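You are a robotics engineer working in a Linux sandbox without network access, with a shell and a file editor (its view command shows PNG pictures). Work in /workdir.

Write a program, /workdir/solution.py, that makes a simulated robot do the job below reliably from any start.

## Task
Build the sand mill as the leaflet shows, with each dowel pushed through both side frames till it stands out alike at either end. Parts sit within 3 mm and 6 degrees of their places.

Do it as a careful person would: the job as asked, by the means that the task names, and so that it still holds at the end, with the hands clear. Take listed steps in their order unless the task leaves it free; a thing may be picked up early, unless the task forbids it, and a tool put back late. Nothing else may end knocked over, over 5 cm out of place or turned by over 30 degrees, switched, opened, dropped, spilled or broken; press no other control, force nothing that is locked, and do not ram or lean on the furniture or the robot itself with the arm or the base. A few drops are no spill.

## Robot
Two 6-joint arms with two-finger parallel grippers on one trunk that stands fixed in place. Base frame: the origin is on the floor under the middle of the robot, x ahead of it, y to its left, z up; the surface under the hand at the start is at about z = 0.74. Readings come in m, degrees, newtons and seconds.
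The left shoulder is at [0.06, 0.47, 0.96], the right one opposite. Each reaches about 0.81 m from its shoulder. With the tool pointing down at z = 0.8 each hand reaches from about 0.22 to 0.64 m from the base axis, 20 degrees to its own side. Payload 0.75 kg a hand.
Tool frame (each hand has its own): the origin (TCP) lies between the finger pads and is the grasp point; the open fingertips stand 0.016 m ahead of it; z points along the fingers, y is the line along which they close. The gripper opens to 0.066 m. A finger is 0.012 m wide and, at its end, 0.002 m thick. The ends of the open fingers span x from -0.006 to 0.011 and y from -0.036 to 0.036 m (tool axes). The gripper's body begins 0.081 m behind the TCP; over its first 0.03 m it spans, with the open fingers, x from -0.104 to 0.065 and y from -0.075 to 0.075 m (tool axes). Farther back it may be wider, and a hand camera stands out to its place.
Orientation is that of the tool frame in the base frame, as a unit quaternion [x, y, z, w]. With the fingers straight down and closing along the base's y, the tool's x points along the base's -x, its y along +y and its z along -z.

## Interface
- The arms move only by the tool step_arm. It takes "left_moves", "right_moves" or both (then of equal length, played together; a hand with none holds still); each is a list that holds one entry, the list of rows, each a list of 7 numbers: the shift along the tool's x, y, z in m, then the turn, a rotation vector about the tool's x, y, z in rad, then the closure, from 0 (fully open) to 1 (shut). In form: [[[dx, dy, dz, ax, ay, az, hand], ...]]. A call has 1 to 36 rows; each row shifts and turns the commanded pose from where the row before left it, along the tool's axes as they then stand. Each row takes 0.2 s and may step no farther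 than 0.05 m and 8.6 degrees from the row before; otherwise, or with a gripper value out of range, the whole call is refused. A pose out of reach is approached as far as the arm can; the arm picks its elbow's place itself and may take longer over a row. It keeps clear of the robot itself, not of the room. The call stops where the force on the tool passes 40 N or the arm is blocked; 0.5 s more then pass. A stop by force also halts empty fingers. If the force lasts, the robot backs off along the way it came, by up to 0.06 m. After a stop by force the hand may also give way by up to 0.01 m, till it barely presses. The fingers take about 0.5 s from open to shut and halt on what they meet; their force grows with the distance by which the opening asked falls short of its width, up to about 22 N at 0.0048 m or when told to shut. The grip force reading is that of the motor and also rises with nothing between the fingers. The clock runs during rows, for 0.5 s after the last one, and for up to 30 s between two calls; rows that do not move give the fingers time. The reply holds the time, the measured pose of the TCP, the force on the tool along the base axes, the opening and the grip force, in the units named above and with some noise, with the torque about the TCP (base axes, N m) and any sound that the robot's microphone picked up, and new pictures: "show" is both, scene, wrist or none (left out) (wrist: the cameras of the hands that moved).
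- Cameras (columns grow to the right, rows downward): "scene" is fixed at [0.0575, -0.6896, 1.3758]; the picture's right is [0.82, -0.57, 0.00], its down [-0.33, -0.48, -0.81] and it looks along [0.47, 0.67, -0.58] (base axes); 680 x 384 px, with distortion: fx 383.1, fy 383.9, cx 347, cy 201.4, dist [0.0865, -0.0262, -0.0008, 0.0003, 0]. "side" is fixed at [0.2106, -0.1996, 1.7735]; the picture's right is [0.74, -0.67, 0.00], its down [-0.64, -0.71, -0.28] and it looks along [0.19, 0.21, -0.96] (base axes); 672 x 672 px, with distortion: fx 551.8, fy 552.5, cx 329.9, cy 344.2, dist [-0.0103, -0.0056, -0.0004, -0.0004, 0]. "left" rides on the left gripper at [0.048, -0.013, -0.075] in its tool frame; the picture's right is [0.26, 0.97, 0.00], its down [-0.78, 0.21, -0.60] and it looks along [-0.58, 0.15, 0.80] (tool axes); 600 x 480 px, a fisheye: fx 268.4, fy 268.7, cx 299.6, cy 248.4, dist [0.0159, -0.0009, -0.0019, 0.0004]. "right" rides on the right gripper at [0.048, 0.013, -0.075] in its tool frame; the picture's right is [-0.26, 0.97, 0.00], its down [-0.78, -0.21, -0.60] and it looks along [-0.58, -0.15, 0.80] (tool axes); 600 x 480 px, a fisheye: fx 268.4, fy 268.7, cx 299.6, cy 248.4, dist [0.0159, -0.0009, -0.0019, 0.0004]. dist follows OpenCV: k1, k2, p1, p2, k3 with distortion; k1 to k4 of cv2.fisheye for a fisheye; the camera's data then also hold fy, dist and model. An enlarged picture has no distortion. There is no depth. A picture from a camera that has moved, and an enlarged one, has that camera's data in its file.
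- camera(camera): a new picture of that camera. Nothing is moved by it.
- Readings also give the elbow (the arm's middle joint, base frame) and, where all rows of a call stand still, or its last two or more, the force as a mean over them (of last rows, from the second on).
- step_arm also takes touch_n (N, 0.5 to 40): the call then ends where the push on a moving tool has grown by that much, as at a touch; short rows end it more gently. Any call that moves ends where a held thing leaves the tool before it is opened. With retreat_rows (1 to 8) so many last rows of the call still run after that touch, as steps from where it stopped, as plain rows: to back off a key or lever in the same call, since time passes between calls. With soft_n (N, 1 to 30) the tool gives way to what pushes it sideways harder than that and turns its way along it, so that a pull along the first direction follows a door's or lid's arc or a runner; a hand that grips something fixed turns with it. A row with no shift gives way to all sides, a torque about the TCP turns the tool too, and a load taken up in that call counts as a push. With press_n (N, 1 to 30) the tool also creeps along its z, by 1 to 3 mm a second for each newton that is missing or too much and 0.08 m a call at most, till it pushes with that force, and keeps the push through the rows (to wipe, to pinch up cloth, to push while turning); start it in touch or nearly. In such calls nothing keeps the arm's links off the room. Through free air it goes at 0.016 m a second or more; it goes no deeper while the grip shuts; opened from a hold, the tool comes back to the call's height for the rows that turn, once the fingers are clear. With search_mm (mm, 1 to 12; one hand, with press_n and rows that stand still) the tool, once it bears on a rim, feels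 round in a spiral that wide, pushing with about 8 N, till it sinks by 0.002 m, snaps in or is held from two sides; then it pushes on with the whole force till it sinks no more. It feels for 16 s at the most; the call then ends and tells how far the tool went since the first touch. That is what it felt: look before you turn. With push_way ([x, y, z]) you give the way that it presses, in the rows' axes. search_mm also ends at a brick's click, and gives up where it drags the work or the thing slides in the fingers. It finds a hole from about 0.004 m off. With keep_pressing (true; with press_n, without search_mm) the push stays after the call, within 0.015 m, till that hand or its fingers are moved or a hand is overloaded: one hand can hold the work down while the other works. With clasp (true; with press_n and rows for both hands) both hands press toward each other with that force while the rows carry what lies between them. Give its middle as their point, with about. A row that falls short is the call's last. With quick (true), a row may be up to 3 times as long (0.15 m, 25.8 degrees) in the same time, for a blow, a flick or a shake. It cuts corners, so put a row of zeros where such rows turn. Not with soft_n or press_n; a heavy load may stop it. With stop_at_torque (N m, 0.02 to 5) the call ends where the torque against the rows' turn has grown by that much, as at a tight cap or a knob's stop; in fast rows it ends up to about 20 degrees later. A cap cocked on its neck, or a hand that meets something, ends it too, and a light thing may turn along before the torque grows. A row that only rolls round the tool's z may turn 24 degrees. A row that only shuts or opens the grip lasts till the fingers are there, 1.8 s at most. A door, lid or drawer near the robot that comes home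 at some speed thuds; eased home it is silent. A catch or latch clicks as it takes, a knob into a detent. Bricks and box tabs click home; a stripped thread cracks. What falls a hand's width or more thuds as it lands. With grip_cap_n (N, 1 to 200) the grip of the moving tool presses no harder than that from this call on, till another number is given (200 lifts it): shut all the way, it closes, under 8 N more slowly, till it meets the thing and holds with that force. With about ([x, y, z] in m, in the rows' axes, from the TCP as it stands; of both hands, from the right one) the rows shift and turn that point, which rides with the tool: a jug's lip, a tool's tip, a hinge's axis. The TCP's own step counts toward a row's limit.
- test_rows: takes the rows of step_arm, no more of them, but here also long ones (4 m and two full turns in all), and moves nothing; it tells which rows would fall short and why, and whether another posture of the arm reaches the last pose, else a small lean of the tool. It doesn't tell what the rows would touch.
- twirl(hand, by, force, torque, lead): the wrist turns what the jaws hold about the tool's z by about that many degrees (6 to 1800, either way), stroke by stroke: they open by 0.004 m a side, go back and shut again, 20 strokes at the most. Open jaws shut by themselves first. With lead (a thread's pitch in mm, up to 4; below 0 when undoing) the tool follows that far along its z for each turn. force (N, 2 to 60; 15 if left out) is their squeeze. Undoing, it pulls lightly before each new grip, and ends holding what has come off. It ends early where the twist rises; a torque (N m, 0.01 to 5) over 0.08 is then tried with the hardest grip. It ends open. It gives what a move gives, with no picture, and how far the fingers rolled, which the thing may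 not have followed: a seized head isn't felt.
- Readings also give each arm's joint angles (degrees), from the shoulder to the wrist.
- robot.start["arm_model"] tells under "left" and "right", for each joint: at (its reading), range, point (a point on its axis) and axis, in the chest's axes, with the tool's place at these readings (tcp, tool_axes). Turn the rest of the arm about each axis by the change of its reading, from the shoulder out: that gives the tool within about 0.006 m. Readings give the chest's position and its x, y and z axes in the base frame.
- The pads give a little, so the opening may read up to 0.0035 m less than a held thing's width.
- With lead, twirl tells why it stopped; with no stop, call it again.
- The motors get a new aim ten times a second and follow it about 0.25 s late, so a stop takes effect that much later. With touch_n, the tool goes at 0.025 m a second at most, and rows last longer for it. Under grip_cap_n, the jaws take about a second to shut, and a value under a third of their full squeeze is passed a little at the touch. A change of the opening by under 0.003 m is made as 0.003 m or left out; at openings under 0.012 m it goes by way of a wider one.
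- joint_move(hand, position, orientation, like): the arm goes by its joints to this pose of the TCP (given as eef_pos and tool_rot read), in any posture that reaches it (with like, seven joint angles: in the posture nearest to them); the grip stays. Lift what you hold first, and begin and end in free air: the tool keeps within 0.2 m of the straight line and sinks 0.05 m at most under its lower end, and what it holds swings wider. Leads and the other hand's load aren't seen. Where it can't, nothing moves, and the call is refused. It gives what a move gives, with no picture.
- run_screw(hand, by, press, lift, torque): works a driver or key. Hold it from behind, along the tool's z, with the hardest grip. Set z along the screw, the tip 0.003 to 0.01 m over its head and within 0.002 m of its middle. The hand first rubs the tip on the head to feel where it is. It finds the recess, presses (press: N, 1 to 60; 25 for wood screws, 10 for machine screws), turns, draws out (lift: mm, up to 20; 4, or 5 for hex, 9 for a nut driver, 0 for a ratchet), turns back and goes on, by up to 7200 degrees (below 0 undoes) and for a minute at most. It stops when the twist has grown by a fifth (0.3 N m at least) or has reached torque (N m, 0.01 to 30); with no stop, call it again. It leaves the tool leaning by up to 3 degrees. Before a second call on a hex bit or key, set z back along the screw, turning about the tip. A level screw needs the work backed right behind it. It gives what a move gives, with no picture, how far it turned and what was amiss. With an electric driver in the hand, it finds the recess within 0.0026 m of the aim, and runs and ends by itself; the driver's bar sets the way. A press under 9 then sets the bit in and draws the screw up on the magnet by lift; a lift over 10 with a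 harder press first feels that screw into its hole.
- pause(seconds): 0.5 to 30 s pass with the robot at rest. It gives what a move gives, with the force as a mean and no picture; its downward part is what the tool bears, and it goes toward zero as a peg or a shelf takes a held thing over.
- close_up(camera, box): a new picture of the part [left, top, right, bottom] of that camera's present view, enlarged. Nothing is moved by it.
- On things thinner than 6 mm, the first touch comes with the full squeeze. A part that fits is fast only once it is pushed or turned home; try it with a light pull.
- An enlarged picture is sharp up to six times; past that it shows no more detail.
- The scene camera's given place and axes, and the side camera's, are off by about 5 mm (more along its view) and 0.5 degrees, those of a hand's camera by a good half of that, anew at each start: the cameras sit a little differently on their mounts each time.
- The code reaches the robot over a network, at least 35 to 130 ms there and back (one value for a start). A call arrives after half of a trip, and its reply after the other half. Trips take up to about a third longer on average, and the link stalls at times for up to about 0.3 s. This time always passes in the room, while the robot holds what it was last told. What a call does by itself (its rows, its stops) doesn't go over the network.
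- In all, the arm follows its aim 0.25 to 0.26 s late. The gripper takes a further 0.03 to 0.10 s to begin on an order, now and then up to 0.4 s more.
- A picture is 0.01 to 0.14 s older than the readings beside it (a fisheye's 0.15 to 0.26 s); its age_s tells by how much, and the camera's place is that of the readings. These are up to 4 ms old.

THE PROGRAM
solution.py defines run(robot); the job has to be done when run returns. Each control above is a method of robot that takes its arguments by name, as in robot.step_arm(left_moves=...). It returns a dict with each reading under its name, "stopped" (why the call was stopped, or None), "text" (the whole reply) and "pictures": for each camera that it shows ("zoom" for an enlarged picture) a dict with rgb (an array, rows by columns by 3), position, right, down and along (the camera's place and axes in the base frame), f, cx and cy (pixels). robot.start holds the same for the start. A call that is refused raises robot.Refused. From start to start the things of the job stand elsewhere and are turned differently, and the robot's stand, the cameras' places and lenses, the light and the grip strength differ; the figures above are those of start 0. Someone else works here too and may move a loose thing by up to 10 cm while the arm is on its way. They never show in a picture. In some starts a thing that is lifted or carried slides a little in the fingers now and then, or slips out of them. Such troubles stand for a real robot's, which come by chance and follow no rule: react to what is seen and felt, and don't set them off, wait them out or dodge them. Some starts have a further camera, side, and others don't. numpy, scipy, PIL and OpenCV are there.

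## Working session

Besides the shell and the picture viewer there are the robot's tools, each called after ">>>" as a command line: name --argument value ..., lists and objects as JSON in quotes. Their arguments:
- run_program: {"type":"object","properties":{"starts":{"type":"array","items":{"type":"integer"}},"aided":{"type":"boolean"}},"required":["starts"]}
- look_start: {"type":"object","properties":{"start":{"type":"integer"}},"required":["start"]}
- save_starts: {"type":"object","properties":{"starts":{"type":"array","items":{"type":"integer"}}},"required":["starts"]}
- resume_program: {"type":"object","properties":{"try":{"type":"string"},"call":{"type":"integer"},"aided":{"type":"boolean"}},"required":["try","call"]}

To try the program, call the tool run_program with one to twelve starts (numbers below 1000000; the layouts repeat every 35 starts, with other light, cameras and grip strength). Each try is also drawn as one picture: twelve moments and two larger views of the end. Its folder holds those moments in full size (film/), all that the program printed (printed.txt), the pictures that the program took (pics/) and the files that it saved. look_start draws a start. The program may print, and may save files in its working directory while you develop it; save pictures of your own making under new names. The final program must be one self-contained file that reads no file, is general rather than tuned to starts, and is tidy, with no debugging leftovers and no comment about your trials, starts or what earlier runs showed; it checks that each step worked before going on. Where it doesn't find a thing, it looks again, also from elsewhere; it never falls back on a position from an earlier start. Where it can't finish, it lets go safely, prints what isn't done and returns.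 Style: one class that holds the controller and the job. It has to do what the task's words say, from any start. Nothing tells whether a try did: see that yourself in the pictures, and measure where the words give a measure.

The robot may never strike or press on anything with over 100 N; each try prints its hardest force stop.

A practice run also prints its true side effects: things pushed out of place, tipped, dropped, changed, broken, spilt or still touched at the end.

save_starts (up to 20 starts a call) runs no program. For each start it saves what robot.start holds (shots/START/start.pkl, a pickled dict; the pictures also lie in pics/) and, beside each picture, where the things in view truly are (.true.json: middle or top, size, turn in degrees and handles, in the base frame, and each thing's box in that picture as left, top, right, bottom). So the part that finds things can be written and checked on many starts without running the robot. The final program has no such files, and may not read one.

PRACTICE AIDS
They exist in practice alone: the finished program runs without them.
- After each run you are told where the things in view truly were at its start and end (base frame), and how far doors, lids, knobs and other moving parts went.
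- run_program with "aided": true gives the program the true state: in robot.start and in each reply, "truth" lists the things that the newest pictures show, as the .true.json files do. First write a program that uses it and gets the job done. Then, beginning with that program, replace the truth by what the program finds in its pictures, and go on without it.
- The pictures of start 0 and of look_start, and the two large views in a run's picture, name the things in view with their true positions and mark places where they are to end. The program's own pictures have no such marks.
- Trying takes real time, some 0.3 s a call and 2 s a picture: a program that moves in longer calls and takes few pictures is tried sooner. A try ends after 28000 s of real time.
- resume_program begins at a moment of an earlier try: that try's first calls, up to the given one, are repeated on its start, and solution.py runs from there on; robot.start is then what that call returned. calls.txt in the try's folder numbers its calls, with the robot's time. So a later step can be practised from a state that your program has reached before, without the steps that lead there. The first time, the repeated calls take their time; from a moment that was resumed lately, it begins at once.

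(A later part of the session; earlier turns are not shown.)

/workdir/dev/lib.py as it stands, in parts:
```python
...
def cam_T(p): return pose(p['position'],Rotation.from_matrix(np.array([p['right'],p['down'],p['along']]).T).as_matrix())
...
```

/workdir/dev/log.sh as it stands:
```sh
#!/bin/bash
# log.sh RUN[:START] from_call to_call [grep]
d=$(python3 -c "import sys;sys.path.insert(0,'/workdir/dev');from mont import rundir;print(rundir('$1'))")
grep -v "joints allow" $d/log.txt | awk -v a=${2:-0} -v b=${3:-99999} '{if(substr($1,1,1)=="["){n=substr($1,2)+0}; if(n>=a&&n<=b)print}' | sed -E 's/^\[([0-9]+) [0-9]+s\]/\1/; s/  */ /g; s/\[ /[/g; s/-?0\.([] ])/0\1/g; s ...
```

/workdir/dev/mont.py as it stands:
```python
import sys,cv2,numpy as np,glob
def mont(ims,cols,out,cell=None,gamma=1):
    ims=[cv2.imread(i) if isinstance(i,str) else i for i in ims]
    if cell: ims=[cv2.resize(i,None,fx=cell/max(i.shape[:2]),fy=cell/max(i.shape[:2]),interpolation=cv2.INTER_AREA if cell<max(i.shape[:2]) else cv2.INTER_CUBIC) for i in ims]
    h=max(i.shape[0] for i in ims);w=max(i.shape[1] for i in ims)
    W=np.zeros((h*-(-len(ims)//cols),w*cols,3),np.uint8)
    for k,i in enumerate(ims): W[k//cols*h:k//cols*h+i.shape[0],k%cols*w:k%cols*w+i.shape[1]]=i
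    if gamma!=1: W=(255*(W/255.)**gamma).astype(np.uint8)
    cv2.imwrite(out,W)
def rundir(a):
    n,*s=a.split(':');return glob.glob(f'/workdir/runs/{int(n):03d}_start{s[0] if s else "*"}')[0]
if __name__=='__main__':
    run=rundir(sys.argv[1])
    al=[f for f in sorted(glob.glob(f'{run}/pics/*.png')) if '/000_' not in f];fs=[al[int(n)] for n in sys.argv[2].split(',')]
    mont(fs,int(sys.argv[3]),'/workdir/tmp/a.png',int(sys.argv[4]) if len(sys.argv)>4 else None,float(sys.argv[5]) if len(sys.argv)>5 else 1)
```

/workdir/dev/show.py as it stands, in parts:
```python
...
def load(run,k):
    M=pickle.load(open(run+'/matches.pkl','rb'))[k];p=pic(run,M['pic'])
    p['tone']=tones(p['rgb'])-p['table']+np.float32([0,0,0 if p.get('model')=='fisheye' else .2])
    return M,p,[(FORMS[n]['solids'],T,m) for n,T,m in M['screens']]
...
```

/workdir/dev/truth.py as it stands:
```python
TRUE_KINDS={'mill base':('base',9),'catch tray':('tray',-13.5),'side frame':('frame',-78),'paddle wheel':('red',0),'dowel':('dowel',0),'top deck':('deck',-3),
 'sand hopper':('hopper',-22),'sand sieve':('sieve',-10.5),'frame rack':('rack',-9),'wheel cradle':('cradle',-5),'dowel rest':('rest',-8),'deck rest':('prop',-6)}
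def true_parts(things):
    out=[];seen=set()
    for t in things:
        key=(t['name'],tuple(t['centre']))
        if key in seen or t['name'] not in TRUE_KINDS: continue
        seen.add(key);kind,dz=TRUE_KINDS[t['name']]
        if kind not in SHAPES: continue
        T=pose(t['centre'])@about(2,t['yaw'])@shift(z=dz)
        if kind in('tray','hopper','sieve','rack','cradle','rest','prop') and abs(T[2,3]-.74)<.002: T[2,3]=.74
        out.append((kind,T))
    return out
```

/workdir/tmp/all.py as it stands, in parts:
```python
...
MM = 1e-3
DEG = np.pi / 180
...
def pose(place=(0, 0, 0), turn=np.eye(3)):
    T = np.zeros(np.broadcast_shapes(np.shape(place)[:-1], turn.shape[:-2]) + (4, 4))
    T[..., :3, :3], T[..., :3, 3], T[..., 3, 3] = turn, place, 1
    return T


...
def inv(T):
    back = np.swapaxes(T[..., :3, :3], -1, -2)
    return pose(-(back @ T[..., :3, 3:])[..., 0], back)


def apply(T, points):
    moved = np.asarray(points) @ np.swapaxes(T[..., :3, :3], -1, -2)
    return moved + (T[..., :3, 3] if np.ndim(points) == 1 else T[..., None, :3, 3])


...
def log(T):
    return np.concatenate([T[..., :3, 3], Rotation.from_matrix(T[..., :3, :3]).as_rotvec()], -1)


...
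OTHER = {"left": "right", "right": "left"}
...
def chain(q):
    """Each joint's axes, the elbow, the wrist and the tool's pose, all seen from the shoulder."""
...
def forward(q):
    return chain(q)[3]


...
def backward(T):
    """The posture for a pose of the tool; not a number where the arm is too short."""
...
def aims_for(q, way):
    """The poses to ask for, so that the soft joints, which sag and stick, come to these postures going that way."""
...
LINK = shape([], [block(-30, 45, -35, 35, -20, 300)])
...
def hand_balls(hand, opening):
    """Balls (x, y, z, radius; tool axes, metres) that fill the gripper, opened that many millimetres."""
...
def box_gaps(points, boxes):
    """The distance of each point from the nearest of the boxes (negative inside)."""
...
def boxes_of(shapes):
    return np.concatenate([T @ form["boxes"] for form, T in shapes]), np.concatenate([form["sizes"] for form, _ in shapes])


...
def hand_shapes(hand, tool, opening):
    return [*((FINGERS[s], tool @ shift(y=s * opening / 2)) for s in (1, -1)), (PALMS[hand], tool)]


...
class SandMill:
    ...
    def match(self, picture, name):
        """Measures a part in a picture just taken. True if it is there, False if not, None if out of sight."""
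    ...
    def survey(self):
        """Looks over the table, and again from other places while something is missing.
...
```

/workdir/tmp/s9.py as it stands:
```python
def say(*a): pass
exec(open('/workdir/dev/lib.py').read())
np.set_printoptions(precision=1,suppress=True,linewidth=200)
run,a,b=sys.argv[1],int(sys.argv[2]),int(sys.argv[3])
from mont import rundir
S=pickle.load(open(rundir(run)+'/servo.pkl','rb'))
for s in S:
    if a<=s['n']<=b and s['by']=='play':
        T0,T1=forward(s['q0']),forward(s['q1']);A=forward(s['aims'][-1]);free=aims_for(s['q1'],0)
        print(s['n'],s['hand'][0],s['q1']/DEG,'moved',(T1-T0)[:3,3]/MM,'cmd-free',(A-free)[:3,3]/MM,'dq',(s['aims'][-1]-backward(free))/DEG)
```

```bash
cd /workdir && export OMP_NUM_THREADS=1 OPENBLAS_NUM_THREADS=1; cat > tmp/s11.py <<'E'
def say(*a): pass
exec(open('/workdir/dev/lib.py').read())
np.set_printoptions(precision=1,suppress=True,linewidth=220)
from mont import rundir
import glob
run,a,b=sys.argv[1],int(sys.argv[2]),int(sys.argv[3])
S=pickle.load(open(rundir(run)+'/servo.pkl','rb'))
st=pickle.load(open(sorted(glob.glob(rundir(run)+'/state_*survey.pkl'))[0],'rb'))[0]
sh=st['shoulder'];q={}
for s in S:
    q[s['hand']]=s['q1']
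    if s['by']=='play' and a<=s['n']<=b:
        h=s['hand'];o=OTHER[h]
        def shapes(o,op):
            turns,elbow=chain(q[o])[:2];stand=pose(sh[o])
            return hand_shapes(o,stand@forward(q[o]),op)+[(LINK,stand@pose(elbow,turns[2])),(LINK,stand@pose(turn=turns[1]))]
        balls=hand_balls(h,10);off=s['q1']-backward(aims_for(s['q1'],0))
        Q=s['aims']+off
        P=apply(pose(sh[h])@forward(Q),balls[:,:3])
        bx=boxes_of(shapes(o,40))
        g=box_gaps(P,bx)-balls[:,3]
        i,j=np.unravel_index(g.argmin(),g.shape)
        p=P[i,j];grad=np.array([box_gaps(np.array([p+1e-3*e]),bx)[0]-box_gaps(np.array([p-1e-3*e]),bx)[0] for e in np.eye(3)])/2e-3
        To=pose(sh[o])@forward(q[o])
        A=forward(s['aims'][-1]);free=aims_for(s['q1'],0)
        print(s['n'],'gap %.1f row %d end %.1f'%(g.min()/MM,i,g[-1].min()/MM),'ball',balls[j]/MM,'in other',apply(inv(To),p)/MM,'dir',grad,'cmd-free',(A-free)[:3,3]/MM,'tcp',(pose(sh[h])@forward(q[h]))[:3,3]/MM)
print('other axes',To[:3,:3].T,'own axes',forward(q[h])[:3,:3].T)
E
python3 tmp/s11.py 054:77 480 560; python3 tmp/s11.py 054:69 558 620;  python3 tmp/s11.py 054:69 995 1060
```

```text
490 gap 44.0 row 0 end 44.0 ball [   0.    0. -128.   36.] in other [ -10.3 -226.5  -27.5] dir [0. 0. 0.] cmd-free [ 0.2 -0.3 -2.2] tcp [287.  -89.6 855.8]
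496 gap 44.0 row 0 end 44.0 ball [   0.    0. -128.   36.] in other [  -9.9 -220.   -28.3] dir [0. 0. 0.] cmd-free [ 0.8  0.9 -2.9] tcp [286.7 -85.7 856.7]
499 gap 44.0 row 0 end 44.0 ball [   0.    0. -128.   36.] in other [ -10.  -216.   -28.5] dir [0. 0. 0.] cmd-free [ 0.7  0.5 -2.2] tcp [286.8 -81.4 856.1]
502 gap 44.0 row 0 end 44.0 ball [   0.    0. -128.   36.] in other [ -10.1 -211.6  -28.6] dir [0. 0. 0.] cmd-free [ 0.5  0.2 -2.3] tcp [287.3 -76.6 856.2]
505 gap 44.0 row 0 end 44.0 ball [   0.    0. -128.   36.] in other [ -10.3 -206.7  -28.9] dir [0. 0. 0.] cmd-free [-0.8  1.4 -1.2] tcp [288.6 -73.2 855. ]
508 gap 43.8 row 8 end 44.0 ball [ 8.6  7.4 11.   1.9] in other [ -8.2 -77.   27.1] dir [-0.  -0.8 -0.7] cmd-free [-1.7  3.2 -0.6] tcp [289.8 -71.5 854.3]
511 gap 42.4 row 8 end 44.0 ball [ 8.2  6.4 14.5  1.3] in other [ -8.5 -72.4  29.2] dir [-0.  -1.  -0.3] cmd-free [-1.7  3.1 -0.4] tcp [290.8 -69.8 854.1]
514 gap 40.7 row 8 end 42.6 ball [ 8.2  6.4 14.5  1.3] in other [ -9.8 -70.7  29.1] dir [-0.  -1.  -0.3] cmd-free [-1.8  3.5  0.3] tcp [292.4 -68.4 853.4]
517 gap 39.4 row 8 end 41.4 ball [ 8.2  6.4 14.5  1.3] in other [-12.  -69.3  29.1] dir [ 0.  -1.  -0.3] cmd-free [-1.7  3.5 -0.2] tcp [294.5 -67.1 853.9]
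520 gap 38.1 row 8 end 40.1 ball [ 8.2  6.4 14.5  1.3] in other [-13.4 -67.9  28.8] dir [ 0.1 -1.  -0.3] cmd-free [-1.4  3.   1. ] tcp [295.7 -65.4 852.8]
523 gap 36.4 row 8 end 38.1 ball [ 8.2  6.4 14.5  1.3] in other [-14.4 -66.1  28.3] dir [ 0.1 -0.9 -0.3] cmd-free [-1.   3.2 -0. ] tcp [296.6 -63.8 854.3]
526 gap 35.0 row 8 end 36.7 ball [ 8.2  6.4 14.5  1.3] in other [-15.8 -64.5  28. ] dir [ 0.2 -0.9 -0.3] cmd-free [-0.7  3.3  1.1] tcp [297.7 -62.4 853.2]
529 gap 33.8 row 8 end 35.4 ball [ 8.2  6.4 14.5  1.3] in other [-16.7 -63.   28.1] dir [ 0.2 -0.9 -0.3] cmd-free [-1.2  2.9  1.2] tcp [299.1 -60.6 853. ]
532 gap 32.1 row 8 end 33.9 ball [ 56.  13. -85.  16.] in other [ -13.4 -122.3  -64. ] dir [-0.  -1.  -0.2] cmd-free [-0.2  3.2  0.5] tcp [299.2 -59.  853.6]
535 gap 30.6 row 8 end 32.7 ball [ 56.  13. -85.  16.] in other [ -14.1 -120.8  -64.1] dir [-0.  -1.  -0.2] cmd-free [-0.5  3.1  0.5] tcp [300.3 -57.4 853.5]
538 gap 28.9 row 8 end 31.2 ball [ 56.  13. -85.  16.] in other [ -14.7 -119.   -64.2] dir [-0.  -1.  -0.2] cmd-free [-0.2  3.6  0.5] tcp [300.5 -56.2 853.4]
541 gap 27.8 row 8 end 30.4 ball [ 56.  13. -85.  16.] in other [ -15.4 -117.9  -64.1] dir [-0.  -1.  -0.2] cmd-free [-0.1  3.   0.8] tcp [301.2 -54.5 853.1]
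544 gap 26.2 row 8 end 29.0 ball [ 56.  13. -85.  16.] in other [ -15.5 -116.2  -64.1] dir [-0.  -1.  -0.2] cmd-free [0.1 3.3 0.4] tcp [301.2 -53.2 853.4]
547 gap 24.8 row 8 end 28.0 ball [ 56.  13. -85.  16.] in other [ -15.9 -114.9  -64.1] dir [-0.  -1.  -0.2] cmd-free [-0.2  3.3  0.9] tcp [302.  -51.8 852.8]
550 gap 23.5 row 8 end 27.0 ball [ 56.  13. -85.  16.] in other [ -16.3 -113.4  -63.9] dir [-0.  -1.  -0.2] cmd-free [-0.1  3.   0.5] tcp [302.3 -50.1 852.8]
553 gap 21.8 row 8 end 25.6 ball [ 56.  13. -85.  16.] in other [ -16.6 -111.7  -64. ] dir [-0.  -1.  -0.2] cmd-free [-0.3  3.7  0.8] tcp [302.7 -49.  852.6]
556 gap 20.8 row 8 end 24.8 ball [ 56.  13. -85.  16.] in other [ -16.7 -110.7  -64. ] dir [-0.  -1.  -0.2] cmd-free [0.4 3.1 0.5] tcp [302.2 -47.4 852.7]
559 gap 19.3 row 8 end 23.4 ball [ 56.  13. -85.  16.] in other [ -16.4 -109.1  -64. ] dir [-0.  -1.  -0.2] cmd-free [-0.1  3.4  0.5] tcp [302.5 -46.1 852.7]
other axes [[-1.  0.  0.]
 [ 0.  1. -0.]
 [-0. -0. -1.]] own axes [[-0.8  0.2 -0.6]
 [ 0.3  1.   0. ]
 [ 0.6 -0.1 -0.8]]
558 gap 44.0 row 0 end 44.0 ball [   0.    0. -128.   36.] in other [ -14.6 -228.9  -22.9] dir [0. 0. 0.] cmd-free [ 1.2  1.8 -5.2] tcp [284.5  13.2 852.5]
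563 gap 44.0 row 0 end 44.0 ball [   0.    0. -128.   36.] in other [ -14.5 -225.2  -25.8] dir [0. 0. 0.] cmd-free [ 1.1  1.3 -5.2] tcp [284.7  16.6 852.5]
566 gap 44.0 row 0 end 44.0 ball [   0.    0. -128.   36.] in other [ -14.3 -221.7  -25.7] dir [0. 0. 0.] cmd-free [ 1.1  0.7 -5. ] tcp [284.4  20.6 852.2]
569 gap 44.0 row 0 end 44.0 ball [   0.    0. -128.   36.] in other [ -14.1 -217.8  -25.7] dir [0. 0. 0.] cmd-free [ 0.6 -0.8 -4.8] tcp [284.9  26.1 851.9]
572 gap 44.0 row 0 end 44.0 ball [   0.    0. -128.   36.] in other [ -14.3 -212.2  -25.6] dir [0. 0. 0.] cmd-free [ 1.   0.1 -4.8] tcp [284.7  30.7 851.8]
575 gap 44.0 row 0 end 44.0 ball [   0.    0. -128.   36.] in other [ -14.5 -207.5  -25.8] dir [0. 0. 0.] cmd-free [ 1.6 -0.7 -4.8] tcp [284.3  36.1 851.8]
578 gap 43.6 row 8 end 44.0 ball [ 56.  13. -85.  16.] in other [   1.4 -133.3  -60.8] dir [-0.  -1.  -0.2] cmd-free [ 1.7  1.3 -4.2] tcp [283.9  39.5 851.2]
581 gap 40.3 row 8 end 43.4 ball [ 56.  13. -85.  16.] in other [   1.3 -130.   -61.1] dir [-0.  -1.  -0.2] cmd-free [ 1.8 -0.3 -3.9] tcp [284.   44.4 851. ]
584 gap 35.5 row 8 end 39.1 ball [ 56.  13. -85.  16.] in other [   1.3 -125.1  -61.1] dir [-0.  -1.  -0.2] cmd-free [ 1.5 -0.7 -4. ] tcp [284.3  49.7 850.9]
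587 gap 30.3 row 8 end 34.5 ball [ 56.  13. -85.  16.] in other [   1.4 -119.8  -61.2] dir [-0.  -1.  -0.3] cmd-free [ 0.8 -0.2 -4. ] tcp [284.8  54.6 850.8]
590 gap 25.6 row 8 end 30.5 ball [ 56.  13. -85.  16.] in other [   1.1 -114.9  -61.3] dir [-0.  -1.  -0.3] cmd-free [ 1.6 -1.7 -4.8] tcp [284.3  60.9 851.4]
593 gap 19.4 row 8 end 25.4 ball [ 56.  13. -85.  16.] in other [   1.3 -108.5  -61.6] dir [-0.  -0.9 -0.3] cmd-free [ 1.5 -0.3 -4.4] tcp [284.4  65.8 851.1]
596 gap 14.5 row 8 end 21.5 ball [ 56.  13. -85.  16.] in other [   0.9 -103.4  -62.1] dir [-0.  -0.9 -0.4] cmd-free [ 0.8 -2.5 -5.3] tcp [285.4  72.9 851.9]
599 gap 8.2 row 8 end 17.1 ball [ 56.  13. -85.  16.] in other [  1.5 -96.7 -62.3] dir [-0.  -0.9 -0.4] cmd-free [ 0.5 -0.7 -5.2] tcp [285.7  78.2 851.9]
602 gap 4.2 row 8 end 15.0 ball [ 56.  13. -85.  16.] in other [  0.7 -92.  -62.1] dir [-0.  -0.8 -0.5] cmd-free [-0.6 -0.9 -6. ] tcp [287.6  83.2 852.2]
605 gap 0.6 row 8 end 13.5 ball [ 56.  13. -85.  16.] in other [ -1.5 -87.7 -62.3] dir [-0.  -0.8 -0.6] cmd-free [ 0.7 -2.2 -6.2] tcp [288.3  88.5 852.3]
608 gap -1.9 row 8 end 12.5 ball [ 56.  13. -85.  16.] in other [-12.9 -83.1 -61.4] dir [-0.  -0.6 -0.8] cmd-free [ 1.6 -2.  -6.2] tcp [288.3  93.  852.1]
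other axes [[-1.  -0.   0.1]
 [-0.   1.  -0. ]
 [-0.1 -0.  -1. ]] own axes [[-0.8  0.2 -0.6]
 [ 0.3  1.  -0. ]
 [ 0.6 -0.2 -0.8]]
999 gap 44.0 row 0 end 44.0 ball [   0.    0. -128.   36.] in other [  95.6 -224.5   -9.9] dir [0. 0. 0.] cmd-free [ 1.4  0.2 -3.8] tcp [245.5  23.7 910. ]
1002 gap 44.0 row 0 end 44.0 ball [   0.    0. -128.   36.] in other [  96.6 -219.7  -10. ] dir [0. 0. 0.] cmd-free [ 2.2  1.  -3.6] tcp [244.3  28.2 910.3]
1005 gap 44.0 row 0 end 44.0 ball [   0.    0. -128.   36.] in other [  97.7 -215.1   -9.5] dir [0. 0. 0.] cmd-free [ 1.8  1.3 -4. ] tcp [243.8  32.6 910.6]
1008 gap 44.0 row 0 end 44.0 ball [   0.    0. -128.   36.] in other [  97.9 -210.8   -9.5] dir [0. 0. 0.] cmd-free [ 1.7  1.3 -4. ] tcp [243.6  37.  910.5]
1011 gap 44.0 row 0 end 44.0 ball [   0.    0. -128.   36.] in other [  97.9 -206.3   -9.7] dir [0. 0. 0.] cmd-free [ 1.6 -0.2 -4.1] tcp [243.7  42.8 910.5]
1014 gap 44.0 row 0 end 44.0 ball [   0.    0. -128.   36.] in other [  98.  -200.5   -9.9] dir [0. 0. 0.] cmd-free [ 1.3  1.  -3.9] tcp [243.7  47.4 910.4]
1017 gap 44.0 row 0 end 44.0 ball [   0.    0. -128.   36.] in other [  98.  -195.9   -9.9] dir [0. 0. 0.] cmd-free [ 1.7  1.2 -4.7] tcp [243.   51.9 911. ]
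1020 gap 44.0 row 0 end 44.0 ball [   0.    0. -128.   36.] in other [  98.  -191.5  -10.2] dir [0. 0. 0.] cmd-free [ 1.9  0.8 -5. ] tcp [242.9  56.7 911.4]
1023 gap 44.0 row 0 end 44.0 ball [   0.    0. -128.   36.] in other [  98.2 -186.7  -10.2] dir [0. 0. 0.] cmd-free [ 2.1  0.9 -4.7] tcp [242.5  61.4 911. ]
1026 gap 44.0 row 0 end 44.0 ball [   0.    0. -128.   36.] in other [  98.5 -182.   -10.3] dir [0. 0. 0.] cmd-free [ 1.2  0.8 -4.8] tcp [243.   66.2 911.1]
1029 gap 44.0 row 0 end 44.0 ball [   0.    0. -128.   36.] in other [  98.2 -177.2  -10.5] dir [0. 0. 0.] cmd-free [ 1.9  1.7 -4.8] tcp [242.4  70.1 911. ]
1032 gap 44.0 row 0 end 44.0 ball [   0.    0. -128.   36.] in other [  98.4 -173.3  -10.6] dir [0. 0. 0.] cmd-free [ 1.6  2.6 -5.3] tcp [242.4  73.1 911.7]
1035 gap 44.0 row 0 end 44.0 ball [   0.    0. -128.   36.] in other [  98.5 -170.2  -11.1] dir [0. 0. 0.] cmd-free [ 1.6  1.5 -5.2] tcp [242.3  77.2 911.7]
1038 gap 44.0 row 0 end 44.0 ball [   0.    0. -128.   36.] in other [  96.6 -166.   -12.2] dir [0. 0. 0.] cmd-free [ 1.3  2.9 -5.6] tcp [242.7  79.9 912.1]
1041 gap 43.0 row 2 end 44.0 ball [ 13.4  18.4 -30.    8.8] in other [ 60.1 -72.4  18.1] dir [-0.8 -0.6  0. ] cmd-free [ 1.3  3.3 -5.5] tcp [242.7  82.1 912.1]
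1044 gap 41.7 row 2 end 44.0 ball [ 13.4  18.4 -30.    8.8] in other [ 60.2 -70.1  17.9] dir [-0.8 -0.6  0. ] cmd-free [ 1.1  3.9 -5.8] tcp [242.8  83.8 912.5]
1047 gap 40.8 row 2 end 44.0 ball [ 13.4  18.4 -30.    8.8] in other [ 60.2 -68.5  17.7] dir [-0.8 -0.5  0. ] cmd-free [ 1.3  4.2 -5.7] tcp [242.7  85.1 912.7]
1050 gap 40.0 row 2 end 44.0 ball [ 13.4  18.4 -30.    8.8] in other [ 60.2 -67.2  17.3] dir [-0.9 -0.5  0. ] cmd-free [ 1.1  3.7 -5.5] tcp [242.9  87.  912.8]
1053 gap 39.1 row 2 end 43.9 ball [ 13.4  18.4 -30.    8.8] in other [ 60.1 -65.7  17.1] dir [-0.9 -0.5  0. ] cmd-free [ 1.1  4.6 -6. ] tcp [243.1  87.2 913.2]
1056 gap 38.7 row 2 end 43.7 ball [ 13.4  18.4 -30.    8.8] in other [ 59.8 -65.7  16.6] dir [-0.9 -0.5  0. ] cmd-free [ 0.9  4.2 -5.7] tcp [243.7  87.1 913.4]
1059 gap 38.6 row 2 end 43.8 ball [ 13.4  18.4 -30.    8.8] in other [ 59.5 -66.3  16.2] dir [-0.9 -0.5  0. ] cmd-free [ 1.7  2.9 -5.3] tcp [243.4  87.3 913.1]
other axes [[-0.9 -0.   0.5]
 [-0.   1.  -0. ]
 [-0.5 -0.1 -0.9]] own axes [[-0.8  0.2 -0.6]
 [ 0.3  1.  -0. ]
 [ 0.6 -0.2 -0.8]]
```

```bash
cd /workdir && export OMP_NUM_THREADS=1 OPENBLAS_NUM_THREADS=1; W=150 dev/log.sh 054:69 990 1125 'FED|ENTERED|centred|short|creep|braced|TEXT|STATUS|TRUTH|SETBACK' | head -70; python3 tmp/s9.py 054:69 1025 1105
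```

```text
992 braced [0.4 1.3 0.2 0.1 0 0 ] lean [(0.2), (0.1)]
1001 ENTERED 0.69 70.41 [0.1 0.1] [311.7 148.7 3.3]
1004 FED 0 left 61.2 [-0.2 -66.2 -0.1 0.2 0.2] None [0.1 0.1] [311.4 148.6 3.1]
1007 FED 0 left 56.6 [-0.4 -61.6 0.2 -0.2 0.1] None [0.1 0.1] [311.4 148.5 3.1]
1010 FED 0 left 52.5 [-0.4 -57.5 0 -0.2 -0.1] None [0.1 0.2] [311.6 148.4 3.1]
1013 FED 0 left 46.8 [0 -51.8 -0.2 -0.2 0 ] None [0.1 0.1] [311.4 148.8 3.1]
1016 FED 0 left 42.0 [0.2 -47. -0.2 0 0.1] None [0 0.1] [311.3 148.7 3.2]
1019 FED 0 left 37.0 [-0.3 -42. 0.2 0.1 -0.2] None [-0.1 0 ] [311.4 148.5 3.1]
1022 FED 0 left 33.1 [-0.3 -38.1 0.2 -0.4 -0.2] None [0.1 0.3] [311.5 148.6 3.1]
1025 FED 0 left 28.6 [-0.3 -33.6 0.1 0 -0.1] None [0.1 0.3] [311.4 148.7 3.1]
1028 FED 0 left 23.7 [-0.1 -28.7 0 -0.1 0 ] None [0.2 0.4] [311.6 148.6 3.1]
1031 FED 0 left 19.3 [-0.2 -24.3 0.1 0.3 -0.2] None [0 0.2] [311.4 148.6 3.1]
1034 FED 0 left 16.4 [0 -21.4 0.4 1.7 -0.5] None [0.2 0.4] [311.4 148.6 3.1]
1037 FED 0 left 12.7 [-0.1 -17.7 0 0.1 -0.3] None [0.3 0.4] [311.5 148.5 3.2]
1040 FED 0 left 10.1 [-0.1 -15.1 0.1 -0.2 -0.2] None [0.2 0.3] [311.5 148.7 3.2]
1043 FED 0 left 7.9 [0 -12.9 0.1 -0.3 0 ] None [0.1 0.2] [311.4 148.8 3.2]
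1046 FED 0 left 5.9 [0 -10.9 0.1 -0.4 -0.1] None [0.1 0.1] [311.4 148.7 3.2]
1049 FED 0 left 5.1 [-0.1 -10.1 0.1 -0.3 -0.1] None [0.1 0.1] [311.5 148.9 3.2]
1052 FED 1 left 3.8 [0 -8.8 0.2 -0.3 0 ] None [0.2 0.2] [311.7 149. 3.1]
1055 FED 0 left 3.1 [-0.1 -8.1 0.2 -0.2 -0.1] None [0.1 0.1] [311.7 148.9 3.1]
1058 FED 1 left 2.2 [0 -7.2 0.1 -0.3 -0.1] None [-0.2 -0.2] [311.9 148.8 3.2]
1061 FED 0 left 2.6 [-0.1 -7.6 0.1 -0.2 0 ] None [0 -0.1] [311.6 148.9 3.2]
1064 FED 1 left 3.1 [-0.1 -8.1 0.2 -0.4 -0.1] None [-0.4 -0.5] [311.8 148.9 3.1]
1067 FED 2 left 3.3 [-0.1 -8.3 0.1 -0.2 -0.1] None [-0.3 -0.5] [311.6 149.1 3.1]
1073 FED 3 left 4.4 [-0.1 -9.4 0.1 -0.4 -0.2] None [-2.6 -2.7] [311.3 149.2 3.2]
1076 FED 4 left 4.5 [0 -9.5 0 -0.3 0 ] None [-2.3 -2.4] [311.2 149.2 3.3]
1079 FED 5 left 4.4 [-0.1 -9.4 0.3 -0.6 0 ] None [-1.9 -2.2] [311.5 149.4 3.2]
1085 FED 6 left 5.8 [-0.2 -10.8 0.3 -0.6 -0.4] None [-3.5 -3.5] [310.1 148.5 3.7]
1088 FED 7 left 6.0 [-0.1 -11. 0.3 -0.5 -0.1] None [-2.7 -2.8] [310.3 148.3 3.7]
1091 FED 8 left 6.5 [0 -11.5 0.2 -0.4 0.1] None [-2.4 -2.6] [310.2 148. 3.7]
1097 FED 9 left 10.0 [-0.2 -15. 0.3 -0.5 -0.1] None [-4.4 -4.4] [309.7 147.6 4. ]
1100 FED 10 left 10.7 [-0.2 -15.7 0.2 -0.6 -0.3] None [-4.1 -4.1] [308.9 147.3 4.2]
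1103 FED 11 left 10.8 [-0.2 -15.8 0.2 0.1 -0.1] None [-4. -4.] [308.7 147. 4.2]
1103 SETBACK ("the dowel 1 doesn't go home",) ['assemble', 'g', 'g', 'pin', 'g', 'push_home']
1125 STATUS deck [-0.1 -1.5 140.4] frame 1 [0 25. 0.2] lean 0.4 frame 2 [-0.1 -25.1 0.4] lean 0.6 yellow [23.6 -4.5 54.5] red [-26.4 -4.1 94.1] dowel 
1026 r [ 62.8  24.9 103.2  91.3  24.5  70.9] moved [0.5 4.8 0.1] cmd-free [ 1.2  0.8 -4.8] dq [-0.2  0.8 -0.4 -0.   0.4  0.3]
1029 r [ 63.   25.4 102.3  90.4  24.4  72.3] moved [-0.6  3.9 -0.1] cmd-free [ 1.9  1.7 -4.8] dq [-0.2  0.9 -0.6 -0.   0.2  0. ]
1032 r [ 63.3  25.7 101.5  89.1  24.1  74.2] moved [0.  3.  0.7] cmd-free [ 1.6  2.6 -5.3] dq [-0.2  1.1 -0.7  0.8  0.4 -1. ]
1035 r [ 63.5  26.2 100.6  88.8  23.8  74.4] moved [-0.   4.1  0. ] cmd-free [ 1.6  1.5 -5.2] dq [-0.2  1.  -0.6 -0.1  0.5  0.1]
1038 r [63.6 26.6 99.7 86.4 23.8 76.8] moved [0.3 2.7 0.4] cmd-free [ 1.3  2.9 -5.6] dq [-0.1  1.2 -0.7  1.2  0.4 -1. ]
1041 r [63.6 27.  99.  85.8 24.1 77.6] moved [0.  2.2 0. ] cmd-free [ 1.3  3.3 -5.5] dq [ 0.   1.2 -0.8  0.8  0.  -0.6]
1044 r [63.8 27.1 98.5 84.8 24.  78.8] moved [0.1 1.6 0.4] cmd-free [ 1.1  3.9 -5.8] dq [ 0.   1.3 -0.9  1.   0.1 -0.9]
1047 r [63.8 27.3 98.2 84.7 23.9 79. ] moved [-0.1  1.3  0.2] cmd-free [ 1.3  4.2 -5.7] dq [ 0.   1.3 -1.   0.6  0.1 -0.4]
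1050 r [64.  27.5 97.7 83.7 23.6 80. ] moved [0.2 1.9 0.1] cmd-free [ 1.1  3.7 -5.5] dq [-0.1  1.3 -0.9  1.   0.4 -0.8]
1053 r [64.  27.5 97.7 84.2 23.7 79.9] moved [0.2 0.2 0.5] cmd-free [ 1.1  4.6 -6. ] dq [ 0.   1.4 -1.2  0.2  0.2 -0.1]
1056 r [63.9 27.6 97.6 83.7 23.9 80.1] moved [ 0.5 -0.1  0.1] cmd-free [ 0.9  4.2 -5.7] dq [ 0.   1.3 -1.1  0.3  0.2  0.1]
1059 r [63.8 27.6 97.5 83.5 24.1 80.2] moved [-0.3  0.1 -0.3] cmd-free [ 1.7  2.9 -5.3] dq [-0.1  1.1 -0.8  0.4  0.2 -0. ]
1062 r [63.8 27.4 97.7 83.  23.9 80.8] moved [ 0.4 -1.2  0.6] cmd-free [ 1.   4.8 -5.9] dq [-0.   1.5 -1.2  0.7  0.4 -0.4]
1065 r [63.9 27.4 97.7 83.1 23.9 80.9] moved [-0.4  0.1 -0.3] cmd-free [ 1.8  3.9 -5.3] dq [-0.1  1.3 -1.1  0.3  0.4 -0.2]
1068 r [63.4 26.3 99.5 83.9 24.3 79.8] moved [ 0.1 -8.  -0.1] cmd-free [ 1.6  5.5 -5. ] dq [ 0.   1.5 -1.3  0.6  0.3 -0.5]
1071 r [63.5 26.4 99.3 83.5 24.1 80.2] moved [-0.4  0.9  0.2] cmd-free [ 1.9  4.3 -5.9] dq [-0.1  1.4 -1.1  0.8  0.3 -0.7]
1074 r [63.5 26.6 99.  82.9 24.2 80.3] moved [ 0.2  0.8 -0.6] cmd-free [ 1.4  4.8 -5.2] dq [ 0.   1.4 -1.1  0.6  0.2 -0.1]
1077 r [63.6 26.7 98.4 81.6 24.2 82.3] moved [0.2 1.6 1. ] cmd-free [ 1.1  4.  -6.4] dq [-0.   1.4 -0.8  1.4  0.2 -1.6]
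1080 r [ 63.2  25.8 100.2  83.   24.4  80.2] moved [-0.2 -7.2 -0.7] cmd-free [ 1.8  4.7 -5.4] dq [-0.   1.4 -1.1  1.   0.2 -0.8]
1083 r [ 63.2  25.7 100.1  83.2  24.4  80.2] moved [-0.4  0.7  1.3] cmd-free [ 1.7  4.9 -7.1] dq [-0.   1.6 -1.2  0.8  0.2 -0.5]
1086 r [63.2 26.1 99.1 80.9 24.8 82.4] moved [0.8 2.1 0.5] cmd-free [ 1.   3.4 -7. ] dq [-0.1  1.4 -0.8  1.4  0.4 -1.2]
1089 r [63.  26.2 98.9 80.5 25.4 82.7] moved [ 0.4 -0.   0.1] cmd-free [ 1.   5.6 -6.6] dq [ 0.2  1.5 -1.2  0.5 -0.3 -0.2]
1092 r [ 62.5  25.1 100.7  81.6  25.6  81.4] moved [-0.2 -8.  -0.2] cmd-free [ 1.7  5.5 -5.7] dq [ 0.1  1.5 -1.2  0.7 -0.  -0.6]
1095 r [ 62.3  25.1 100.6  81.3  26.2  81.8] moved [ 0.2 -0.4  0.7] cmd-free [ 1.4  6.  -6.4] dq [ 0.1  1.7 -1.4  0.7  0.1 -0.3]
1098 r [ 62.5  25.  100.5  80.3  26.   82.8] moved [-0.7  0.   0.2] cmd-free [ 2.2  5.5 -6.1] dq [-0.1  1.7 -1.4  0.7  0.4 -0.5]
1101 r [ 62.4  25.  100.3  79.4  26.3  83.5] moved [ 0.2 -0.1  0.4] cmd-free [ 1.4  5.7 -6.1] dq [ 0.1  1.6 -1.3  0.9  0.2 -0.6]
```

```bash
cd /workdir && export OMP_NUM_THREADS=1 OPENBLAS_NUM_THREADS=1; W=150 dev/log.sh 054:77 528 670 'FED|centred|short|creep|braced|TEXT|STATUS|TRUTH|SETBACK|let_go|brace' | head -90; sed -n 503,512p runs/054_start77/calls.txt | cut -c1-250
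```

```text
528 FED 1 left 27.7 [1.5 -48.5 -0.9 2.4 3.4] [0 -0.1 2.1] [0.6 2.1] [318.7 36. 0.8]
531 FED 0 left 27.0 [1.6 -47.7 -0.7 2.2 3.7] [0.1 -0.2 1.9] [1. 2.4] [319.7 36. 0.8]
531 creep left [-1.65 1.03 0.15]
534 FED 1 left 26.5 [1.2 -47. -0.8 2.2 2.9] [0 -0.2 1.8] [1.5 2.7] [320.4 35.9 0.8]
534 creep left [-0.55 0.46 0.08]
537 FED 2 left 25.8 [1.4 -46. -0.4 1.9 3.1] [0.3 -0.1 1.8] [2. 2.8] [320.9 35.9 0.9]
537 creep left [-0.9 0.64 -0.14]
540 FED 0 left 25.0 [1. -45.1 -0.9 1.9 3. ] [-0.5 0 1.6] [2. 2.7] [321.7 36.2 0.9]
543 FED 1 left 23.8 [1.3 -43.8 -0.7 1.9 3.4] [-0.1 0 1.3] [2.1 2.7] [321.9 36.2 1. ]
546 FED 0 left 23.1 [0.9 -43. -0.9 1.9 3. ] [-0.5 0.1 1.3] [2.2 2.7] [322.5 36.4 0.9]
546 creep left [-0.63 0.5 0.36]
549 FED 1 left 22.4 [1.1 -42.1 -0.8 1.8 3.3] [-0.6 0.1 1.3] [2.6 2.8] [322.9 36.2 1. ]
552 FED 2 left 22.1 [1.1 -41.5 -0.6 2. 3.2] [-0.1 0.2 1.4] [3. 2.9] [323.2 36.5 1. ]
552 creep left [-1.12 0.89 -0.13]
555 FED 0 left 21.3 [1.1 -40.8 -0.6 1.6 3.6] [-0.4 0.3 1.4] [3. 2.9] [323.4 36.3 1. ]
558 FED 1 left 20.8 [0.9 -40.2 -0.6 1.9 3.2] [-0.5 0.4 1.4] [2.9 2.7] [323.4 36.5 1. ]
561 FED 2 left 20.5 [0.9 -39.8 -0.5 1.7 2.9] [-0.5 0.3 1.5] [3. 2.8] [323.6 36.5 1. ]
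564 FED 0 left 20.0 [1. -39.1 -0.5 1.9 3.2] [-0.2 0.4 1.4] [3.2 2.8] [323.6 36.6 1. ]
567 FED 1 left 19.6 [1. -38.8 -0.3 1.4 3. ] [-0.3 0.3 1.4] [3.2 2.9] [323.9 36.8 1. ]
567 creep left [-0.53 0.47 -0.03]
570 FED 2 left 18.7 [0.9 -37.9 -0.5 1.8 2.9] [-0.5 0.3 1.4] [3. 2.7] [323.9 36.9 1. ]
573 FED 0 left 18.1 [1. -37.5 -0.3 1.9 3. ] [-0.4 0.2 1.5] [3. 2.9] [324. 36.7 1. ]
576 FED 1 left 17.7 [0.6 -37.1 -0.5 1.9 2.7] [-0.6 0.2 1.6] [2.8 2.7] [323.9 36.9 1. ]
579 FED 2 left 16.1 [0.7 -35.6 -0.3 1.1 2.3] [-0.5 0.2 1.5] [2.7 2.7] [323.9 36.8 1. ]
579 creep left [0.23 -0.69 -0.08]
582 FED 0 left 15.0 [0.5 -34.7 -0.1 1. 1.8] [-0.5 0.1 1.1] [2.7 2.9] [324. 36.8 1. ]
585 FED 1 left 13.0 [0.3 -32.5 0.1 -0.5 -0.1] [-0.7 0.2 1. ] [2.9 2.9] [324.2 36.7 1. ]
588 FED 0 left 11.1 [0.4 -30.3 0.1 -0.2 1.1] [-0.6 0.3 1. ] [3.2 2.9] [324.2 36.8 1. ]
588 creep left [-0.18 0.52 0.54]
591 FED 0 left 9.8 [0.2 -29.1 0.1 -0.6 0.3] [-0.9 0.3 0.9] [3.1 2.9] [324.3 36.9 1. ]
594 FED 1 left 7.8 [0.2 -27. 0 -1. 0.6] [-0.9 0.3 1. ] [3.1 2.9] [324.2 36.8 0.9]
597 FED 0 left 4.8 [0 -24.1 -0.1 -1.9 0.4] [-1. 0.4 1.1] [3.1 2.8] [324.3 36.9 0.9]
600 FED 0 left 3.6 [0.2 -22.8 0.1 -1.7 0 ] [-0.5 0.2 1.4] [3.5 3.1] [324.6 36.9 1. ]
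600 creep left [-0.4 0.51 -0.45]
603 FED 1 left 1.6 [0.2 -21. -0.1 -1.8 0.2] [-0.8 0.2 1.4] [3. 2.9] [324.5 37. 1. ]
603 let_go left base 110
604 creep right [1.04 0.71 -0.14]
605 short left [14.35 -9.23 -0.94] [-63.51 28.56 60.67 -1.79 88.84 -61.2 ]
607 brace left dowel 3
615 braced [0.8 0.2 -0.5 0 0.1 0 ] lean [(0.1), (0.2)]
620 FED 0 left 17.7 [0.7 -17.7 -0.1 1. 0 ] None [-0.4 -0.1] [327.5 43.4 2.1]
623 FED 0 left 17.6 [0.2 -17.6 0.4 0.2 -1. ] None [-1.6 -1.4] [328.9 48.7 3.5]
626 FED 1 left 18.2 [0.7 -18.2 0.3 4.2 1.1] None [-1.4 -1.1] [329.9 53. 5. ]
629 FED 2 left 18.4 [1.3 -18.4 -0.6 3.3 1.3] None [-1.9 -1.6] [331.2 56.5 6.5]
635 FED 3 left 19.3 [-2.4 -19.3 1.3 3.1 -3. ] None [-2.1 -1.4] [331.1 56.4 6.9]
638 FED 4 left 19.9 [0.5 -19.9 -0.1 2. -1.2] None [-2.1 -1.4] [332.8 58. 8. ]
641 FED 5 left 26.5 [0.5 -26.5 0.1 3.7 1.8] None [-2.3 -1.6] [334.1 60.9 9.9]
647 FED 6 left 26.5 [0.4 -26.5 -0.2 2.5 1.3] None [-2.5 -1.7] [334.5 61. 10.4]
650 FED 7 left 26.2 [0.6 -26.2 0 2.5 1.5] None [-2.5 -1.8] [335.9 62.8 11.2]
653 FED 8 left 26.2 [0.4 -26.2 0.2 2.2 1.3] None [-2.5 -1.8] [337.4 64.7 12.5]
659 FED 9 left 27.8 [0.5 -27.8 -0.2 3.2 2.1] None [-2.5 -1.6] [337.8 65.1 13.3]
662 FED 10 left 28.4 [0.6 -28.4 -0.1 4.1 3.6] None [-2.5 -1.5] [338.4 65.6 13.5]
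665 FED 11 left 29.0 [0.6 -29. -0.2 5.2 4.6] None [-2.6 -1.2] [339.1 66.4 13.8]
665 SETBACK ("the dowel 3 doesn't go home",) ['assemble', 'g', 'g', 'axle', 'g', 'push_home']
666 let_go right base 30
503 793.4 s camera
504 793.6 s camera
505 797.0 s step_arm
506 797.1 s camera
507 797.5 s camera
508 801.0 s step_arm
509 801.1 s camera
510 801.4 s camera
511 804.8 s step_arm
512 804.9 s camera
```

```bash
cd /workdir && export OMP_NUM_THREADS=1 OPENBLAS_NUM_THREADS=1; grep -n "^\[49[6-9] \|^\[60[3-9] " runs/054_start77/log.txt | cut -c1-140 | head -30; python3 - <<'E'
def say(*a): pass
exec(open('/workdir/dev/lib.py').read())
np.set_printoptions(precision=1,suppress=True,linewidth=220)
P=pickle.load(open('runs/054_start77/pics.pkl','rb'))
import re
n2p={}
for l in open('runs/054_start77/log.txt'):
    m=re.match(r'\[(\d+) .*? p(\d+) (\w+) ',l)
    if m: n2p[int(m[2])]=int(m[1])
T0=None
for p,n in sorted(n2p.items()):
    if 490<=n<=606 and P[p]['hand']=='left':
        T=cam_T(P[p])
        if T0 is None: T0=T
        print(n,(T-T0)[:3,3]/MM,Rotation.from_matrix(T[:3,:3]@T0[:3,:3].T).as_rotvec()/DEG,end=' | ' if p%4<2 else '\n')
E
```

```text
1077:[497 786s]   m555 p191 l base: True  sh 0.39/0.27 n 52 sur 0 [ 0.  -0.4  0.  -0.  -0.   0.1]
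1078:[497 786s]   m556 p191 l frame 1: True  sh 0.80/0.65 n 261 sur 1 [-0.   0.1 -0.   0.  -0.1 -0.1]
1079:[497 786s]   m557 p191 l frame 2: True  sh 0.87/0.63 n 191 sur 3 [ 0.3 -0.1  0.   0.2  0.1 -0.1]
1080:[497 786s]   m558 p191 l dowel 3: True  sh 0.93/0.77 n 62 sur 0 [0.  0.1 0.1 0.2 0.  0.1]
1081:[498 786s]   m559 p192 r base: True  sh 0.83/0.79 n 23 sur 1 [-0.3  0.1  0.1  0.   0.1  0. ]
1082:[498 786s]   m560 p192 r frame 1: True  sh 0.62/0.11 n 68 sur 0 [ 0.   0.2  0.  -0.  -0.  -0. ]
1083:[498 786s]   m561 p192 r frame 2: True  sh 0.86/0.78 n 339 sur 1 [ 0.2 -0.1  0.1 -0.   0.  -0.1]
1084:[498 786s]   m562 p192 r dowel 3: True  sh 0.88/0.84 n 78 sur 0 [-0.1  0.   0.1  0.1 -0.   0.2]
1085:[498 786s]    FED 0 left 47.9 [  0.3 -67.2   0.1   0.3   0.2] [ 0.5 -1.9  1. ] [-0.  -0.1] [310.5  34.3  -0.2]
1086:[498 786s]    twist 9 5.0
1448:[603 918s]   m839 p262 r base: None
1449:[603 918s]   m840 p262 r frame 1: True  sh 0.80/0.52 n 71 sur 1 [-0.1 -0.1 -0.2  0.   0.  -0. ]
1450:[603 918s]   m841 p262 r frame 2: True  sh 0.87/0.70 n 201 sur 1 [-0.1 -0.1  0.2 -0.  -0.  -0. ]
1451:[603 918s]   m842 p262 r dowel 3: True  sh 0.73/0.49 n 30 sur 0 [ 0.4  0.1 -0.4 -0.6 -0.  -0.6]
1452:[603 918s]    FED 1 left 1.6 [  0.2 -21.   -0.1  -1.8   0.2] [-0.8  0.2  1.4] [3.  2.9] [324.5  37.    1. ]
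1453:[603 918s] let_go left base 110
1454:[604 920s]    creep right [ 1.04  0.71 -0.14]
1455:[605 923s]    short left [14.35 -9.23 -0.94] [-63.51  28.56  60.67  -1.79  88.84 -61.2 ]
1456:[607 925s] brace left dowel 3
1457:[608 926s] go left False
491 [0. 0. 0.] [0. 0. 0.] | 493 [0. 0. 0.] [-0. -0. -0.]
497 [ 0.9 -0.4 -0.4] [-0.2  0.4  0. ]
500 [ 0.8 -0.4 -0.3] [-0.2  0.4 -0. ] | 503 [ 0.9 -0.3 -0.2] [-0.2  0.3 -0. ]
506 [2.6 0.1 0.7] [-0.1  0.6  0.6] | 509 [4.3 1.2 0.9] [0.1 0.5 0.6]
512 [5.5 1.8 0.9] [0.1 0.5 0.7] | 515 [6.2 2.2 1. ] [0.1 0.5 0.8]
518 [7.1 2.3 0.7] [0.  0.4 0.9] | 521 [8.1 2.8 0.5] [0.2 0.4 1. ]
524 [8.8 3.4 0.4] [0.2 0.3 1.1] | 527 [9.7 4.  0.5] [0.2 0.6 1.1]
530 [11.   4.4  0.5] [0.2 0.6 1.3] | 533 [11.5  4.8  0.4] [0.2 0.6 1.3]
536 [12.3  5.1  0.1] [0.3 0.6 1.3] | 539 [12.3  5.   0.1] [0.3 0.6 1.5]
542 [12.7  5.4  0.1] [0.3 0.6 1.5] | 545 [12.8  5.7  0. ] [0.4 0.6 1.4]
548 [13.3  5.9 -0.1] [0.4 0.5 1.6] | 551 [13.8  6.3 -0.1] [0.5 0.5 1.6]
554 [13.6  6.3 -0.1] [0.5 0.5 1.4] | 557 [13.6  6.1  0. ] [0.5 0.5 1.7]
560 [13.8  6.1  0. ] [0.5 0.5 1.8] | 563 [14.3  6.2  0.1] [0.5 0.5 1.7]
566 [14.4  6.3  0. ] [0.6 0.5 1.7] | 569 [14.1  6.   0.1] [0.6 0.5 1.8]
572 [14.4  6.   0.1] [0.6 0.5 1.8] | 575 [14.3  5.8  0.2] [0.5 0.5 1.8]
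578 [14.3  5.8  0.2] [0.5 0.5 1.7] | 581 [14.4  5.9 -0.6] [0.5 0.5 1.6]
584 [14.4  6.1 -0.7] [0.5 0.5 1.7] | 587 [14.5  6.5 -0.5] [0.5 0.5 1.7]
590 [14.2  6.4 -0.4] [0.6 0.5 1.7] | 593 [14.2  6.4 -0.3] [0.6 0.5 1.7]
596 [14.   6.2 -0.2] [0.6 0.5 1.8] | 599 [14.9  6.5 -0.4] [0.6 0.5 1.8]
602 [14.4  6.1 -0.3] [0.6 0.5 1.9] | 
```

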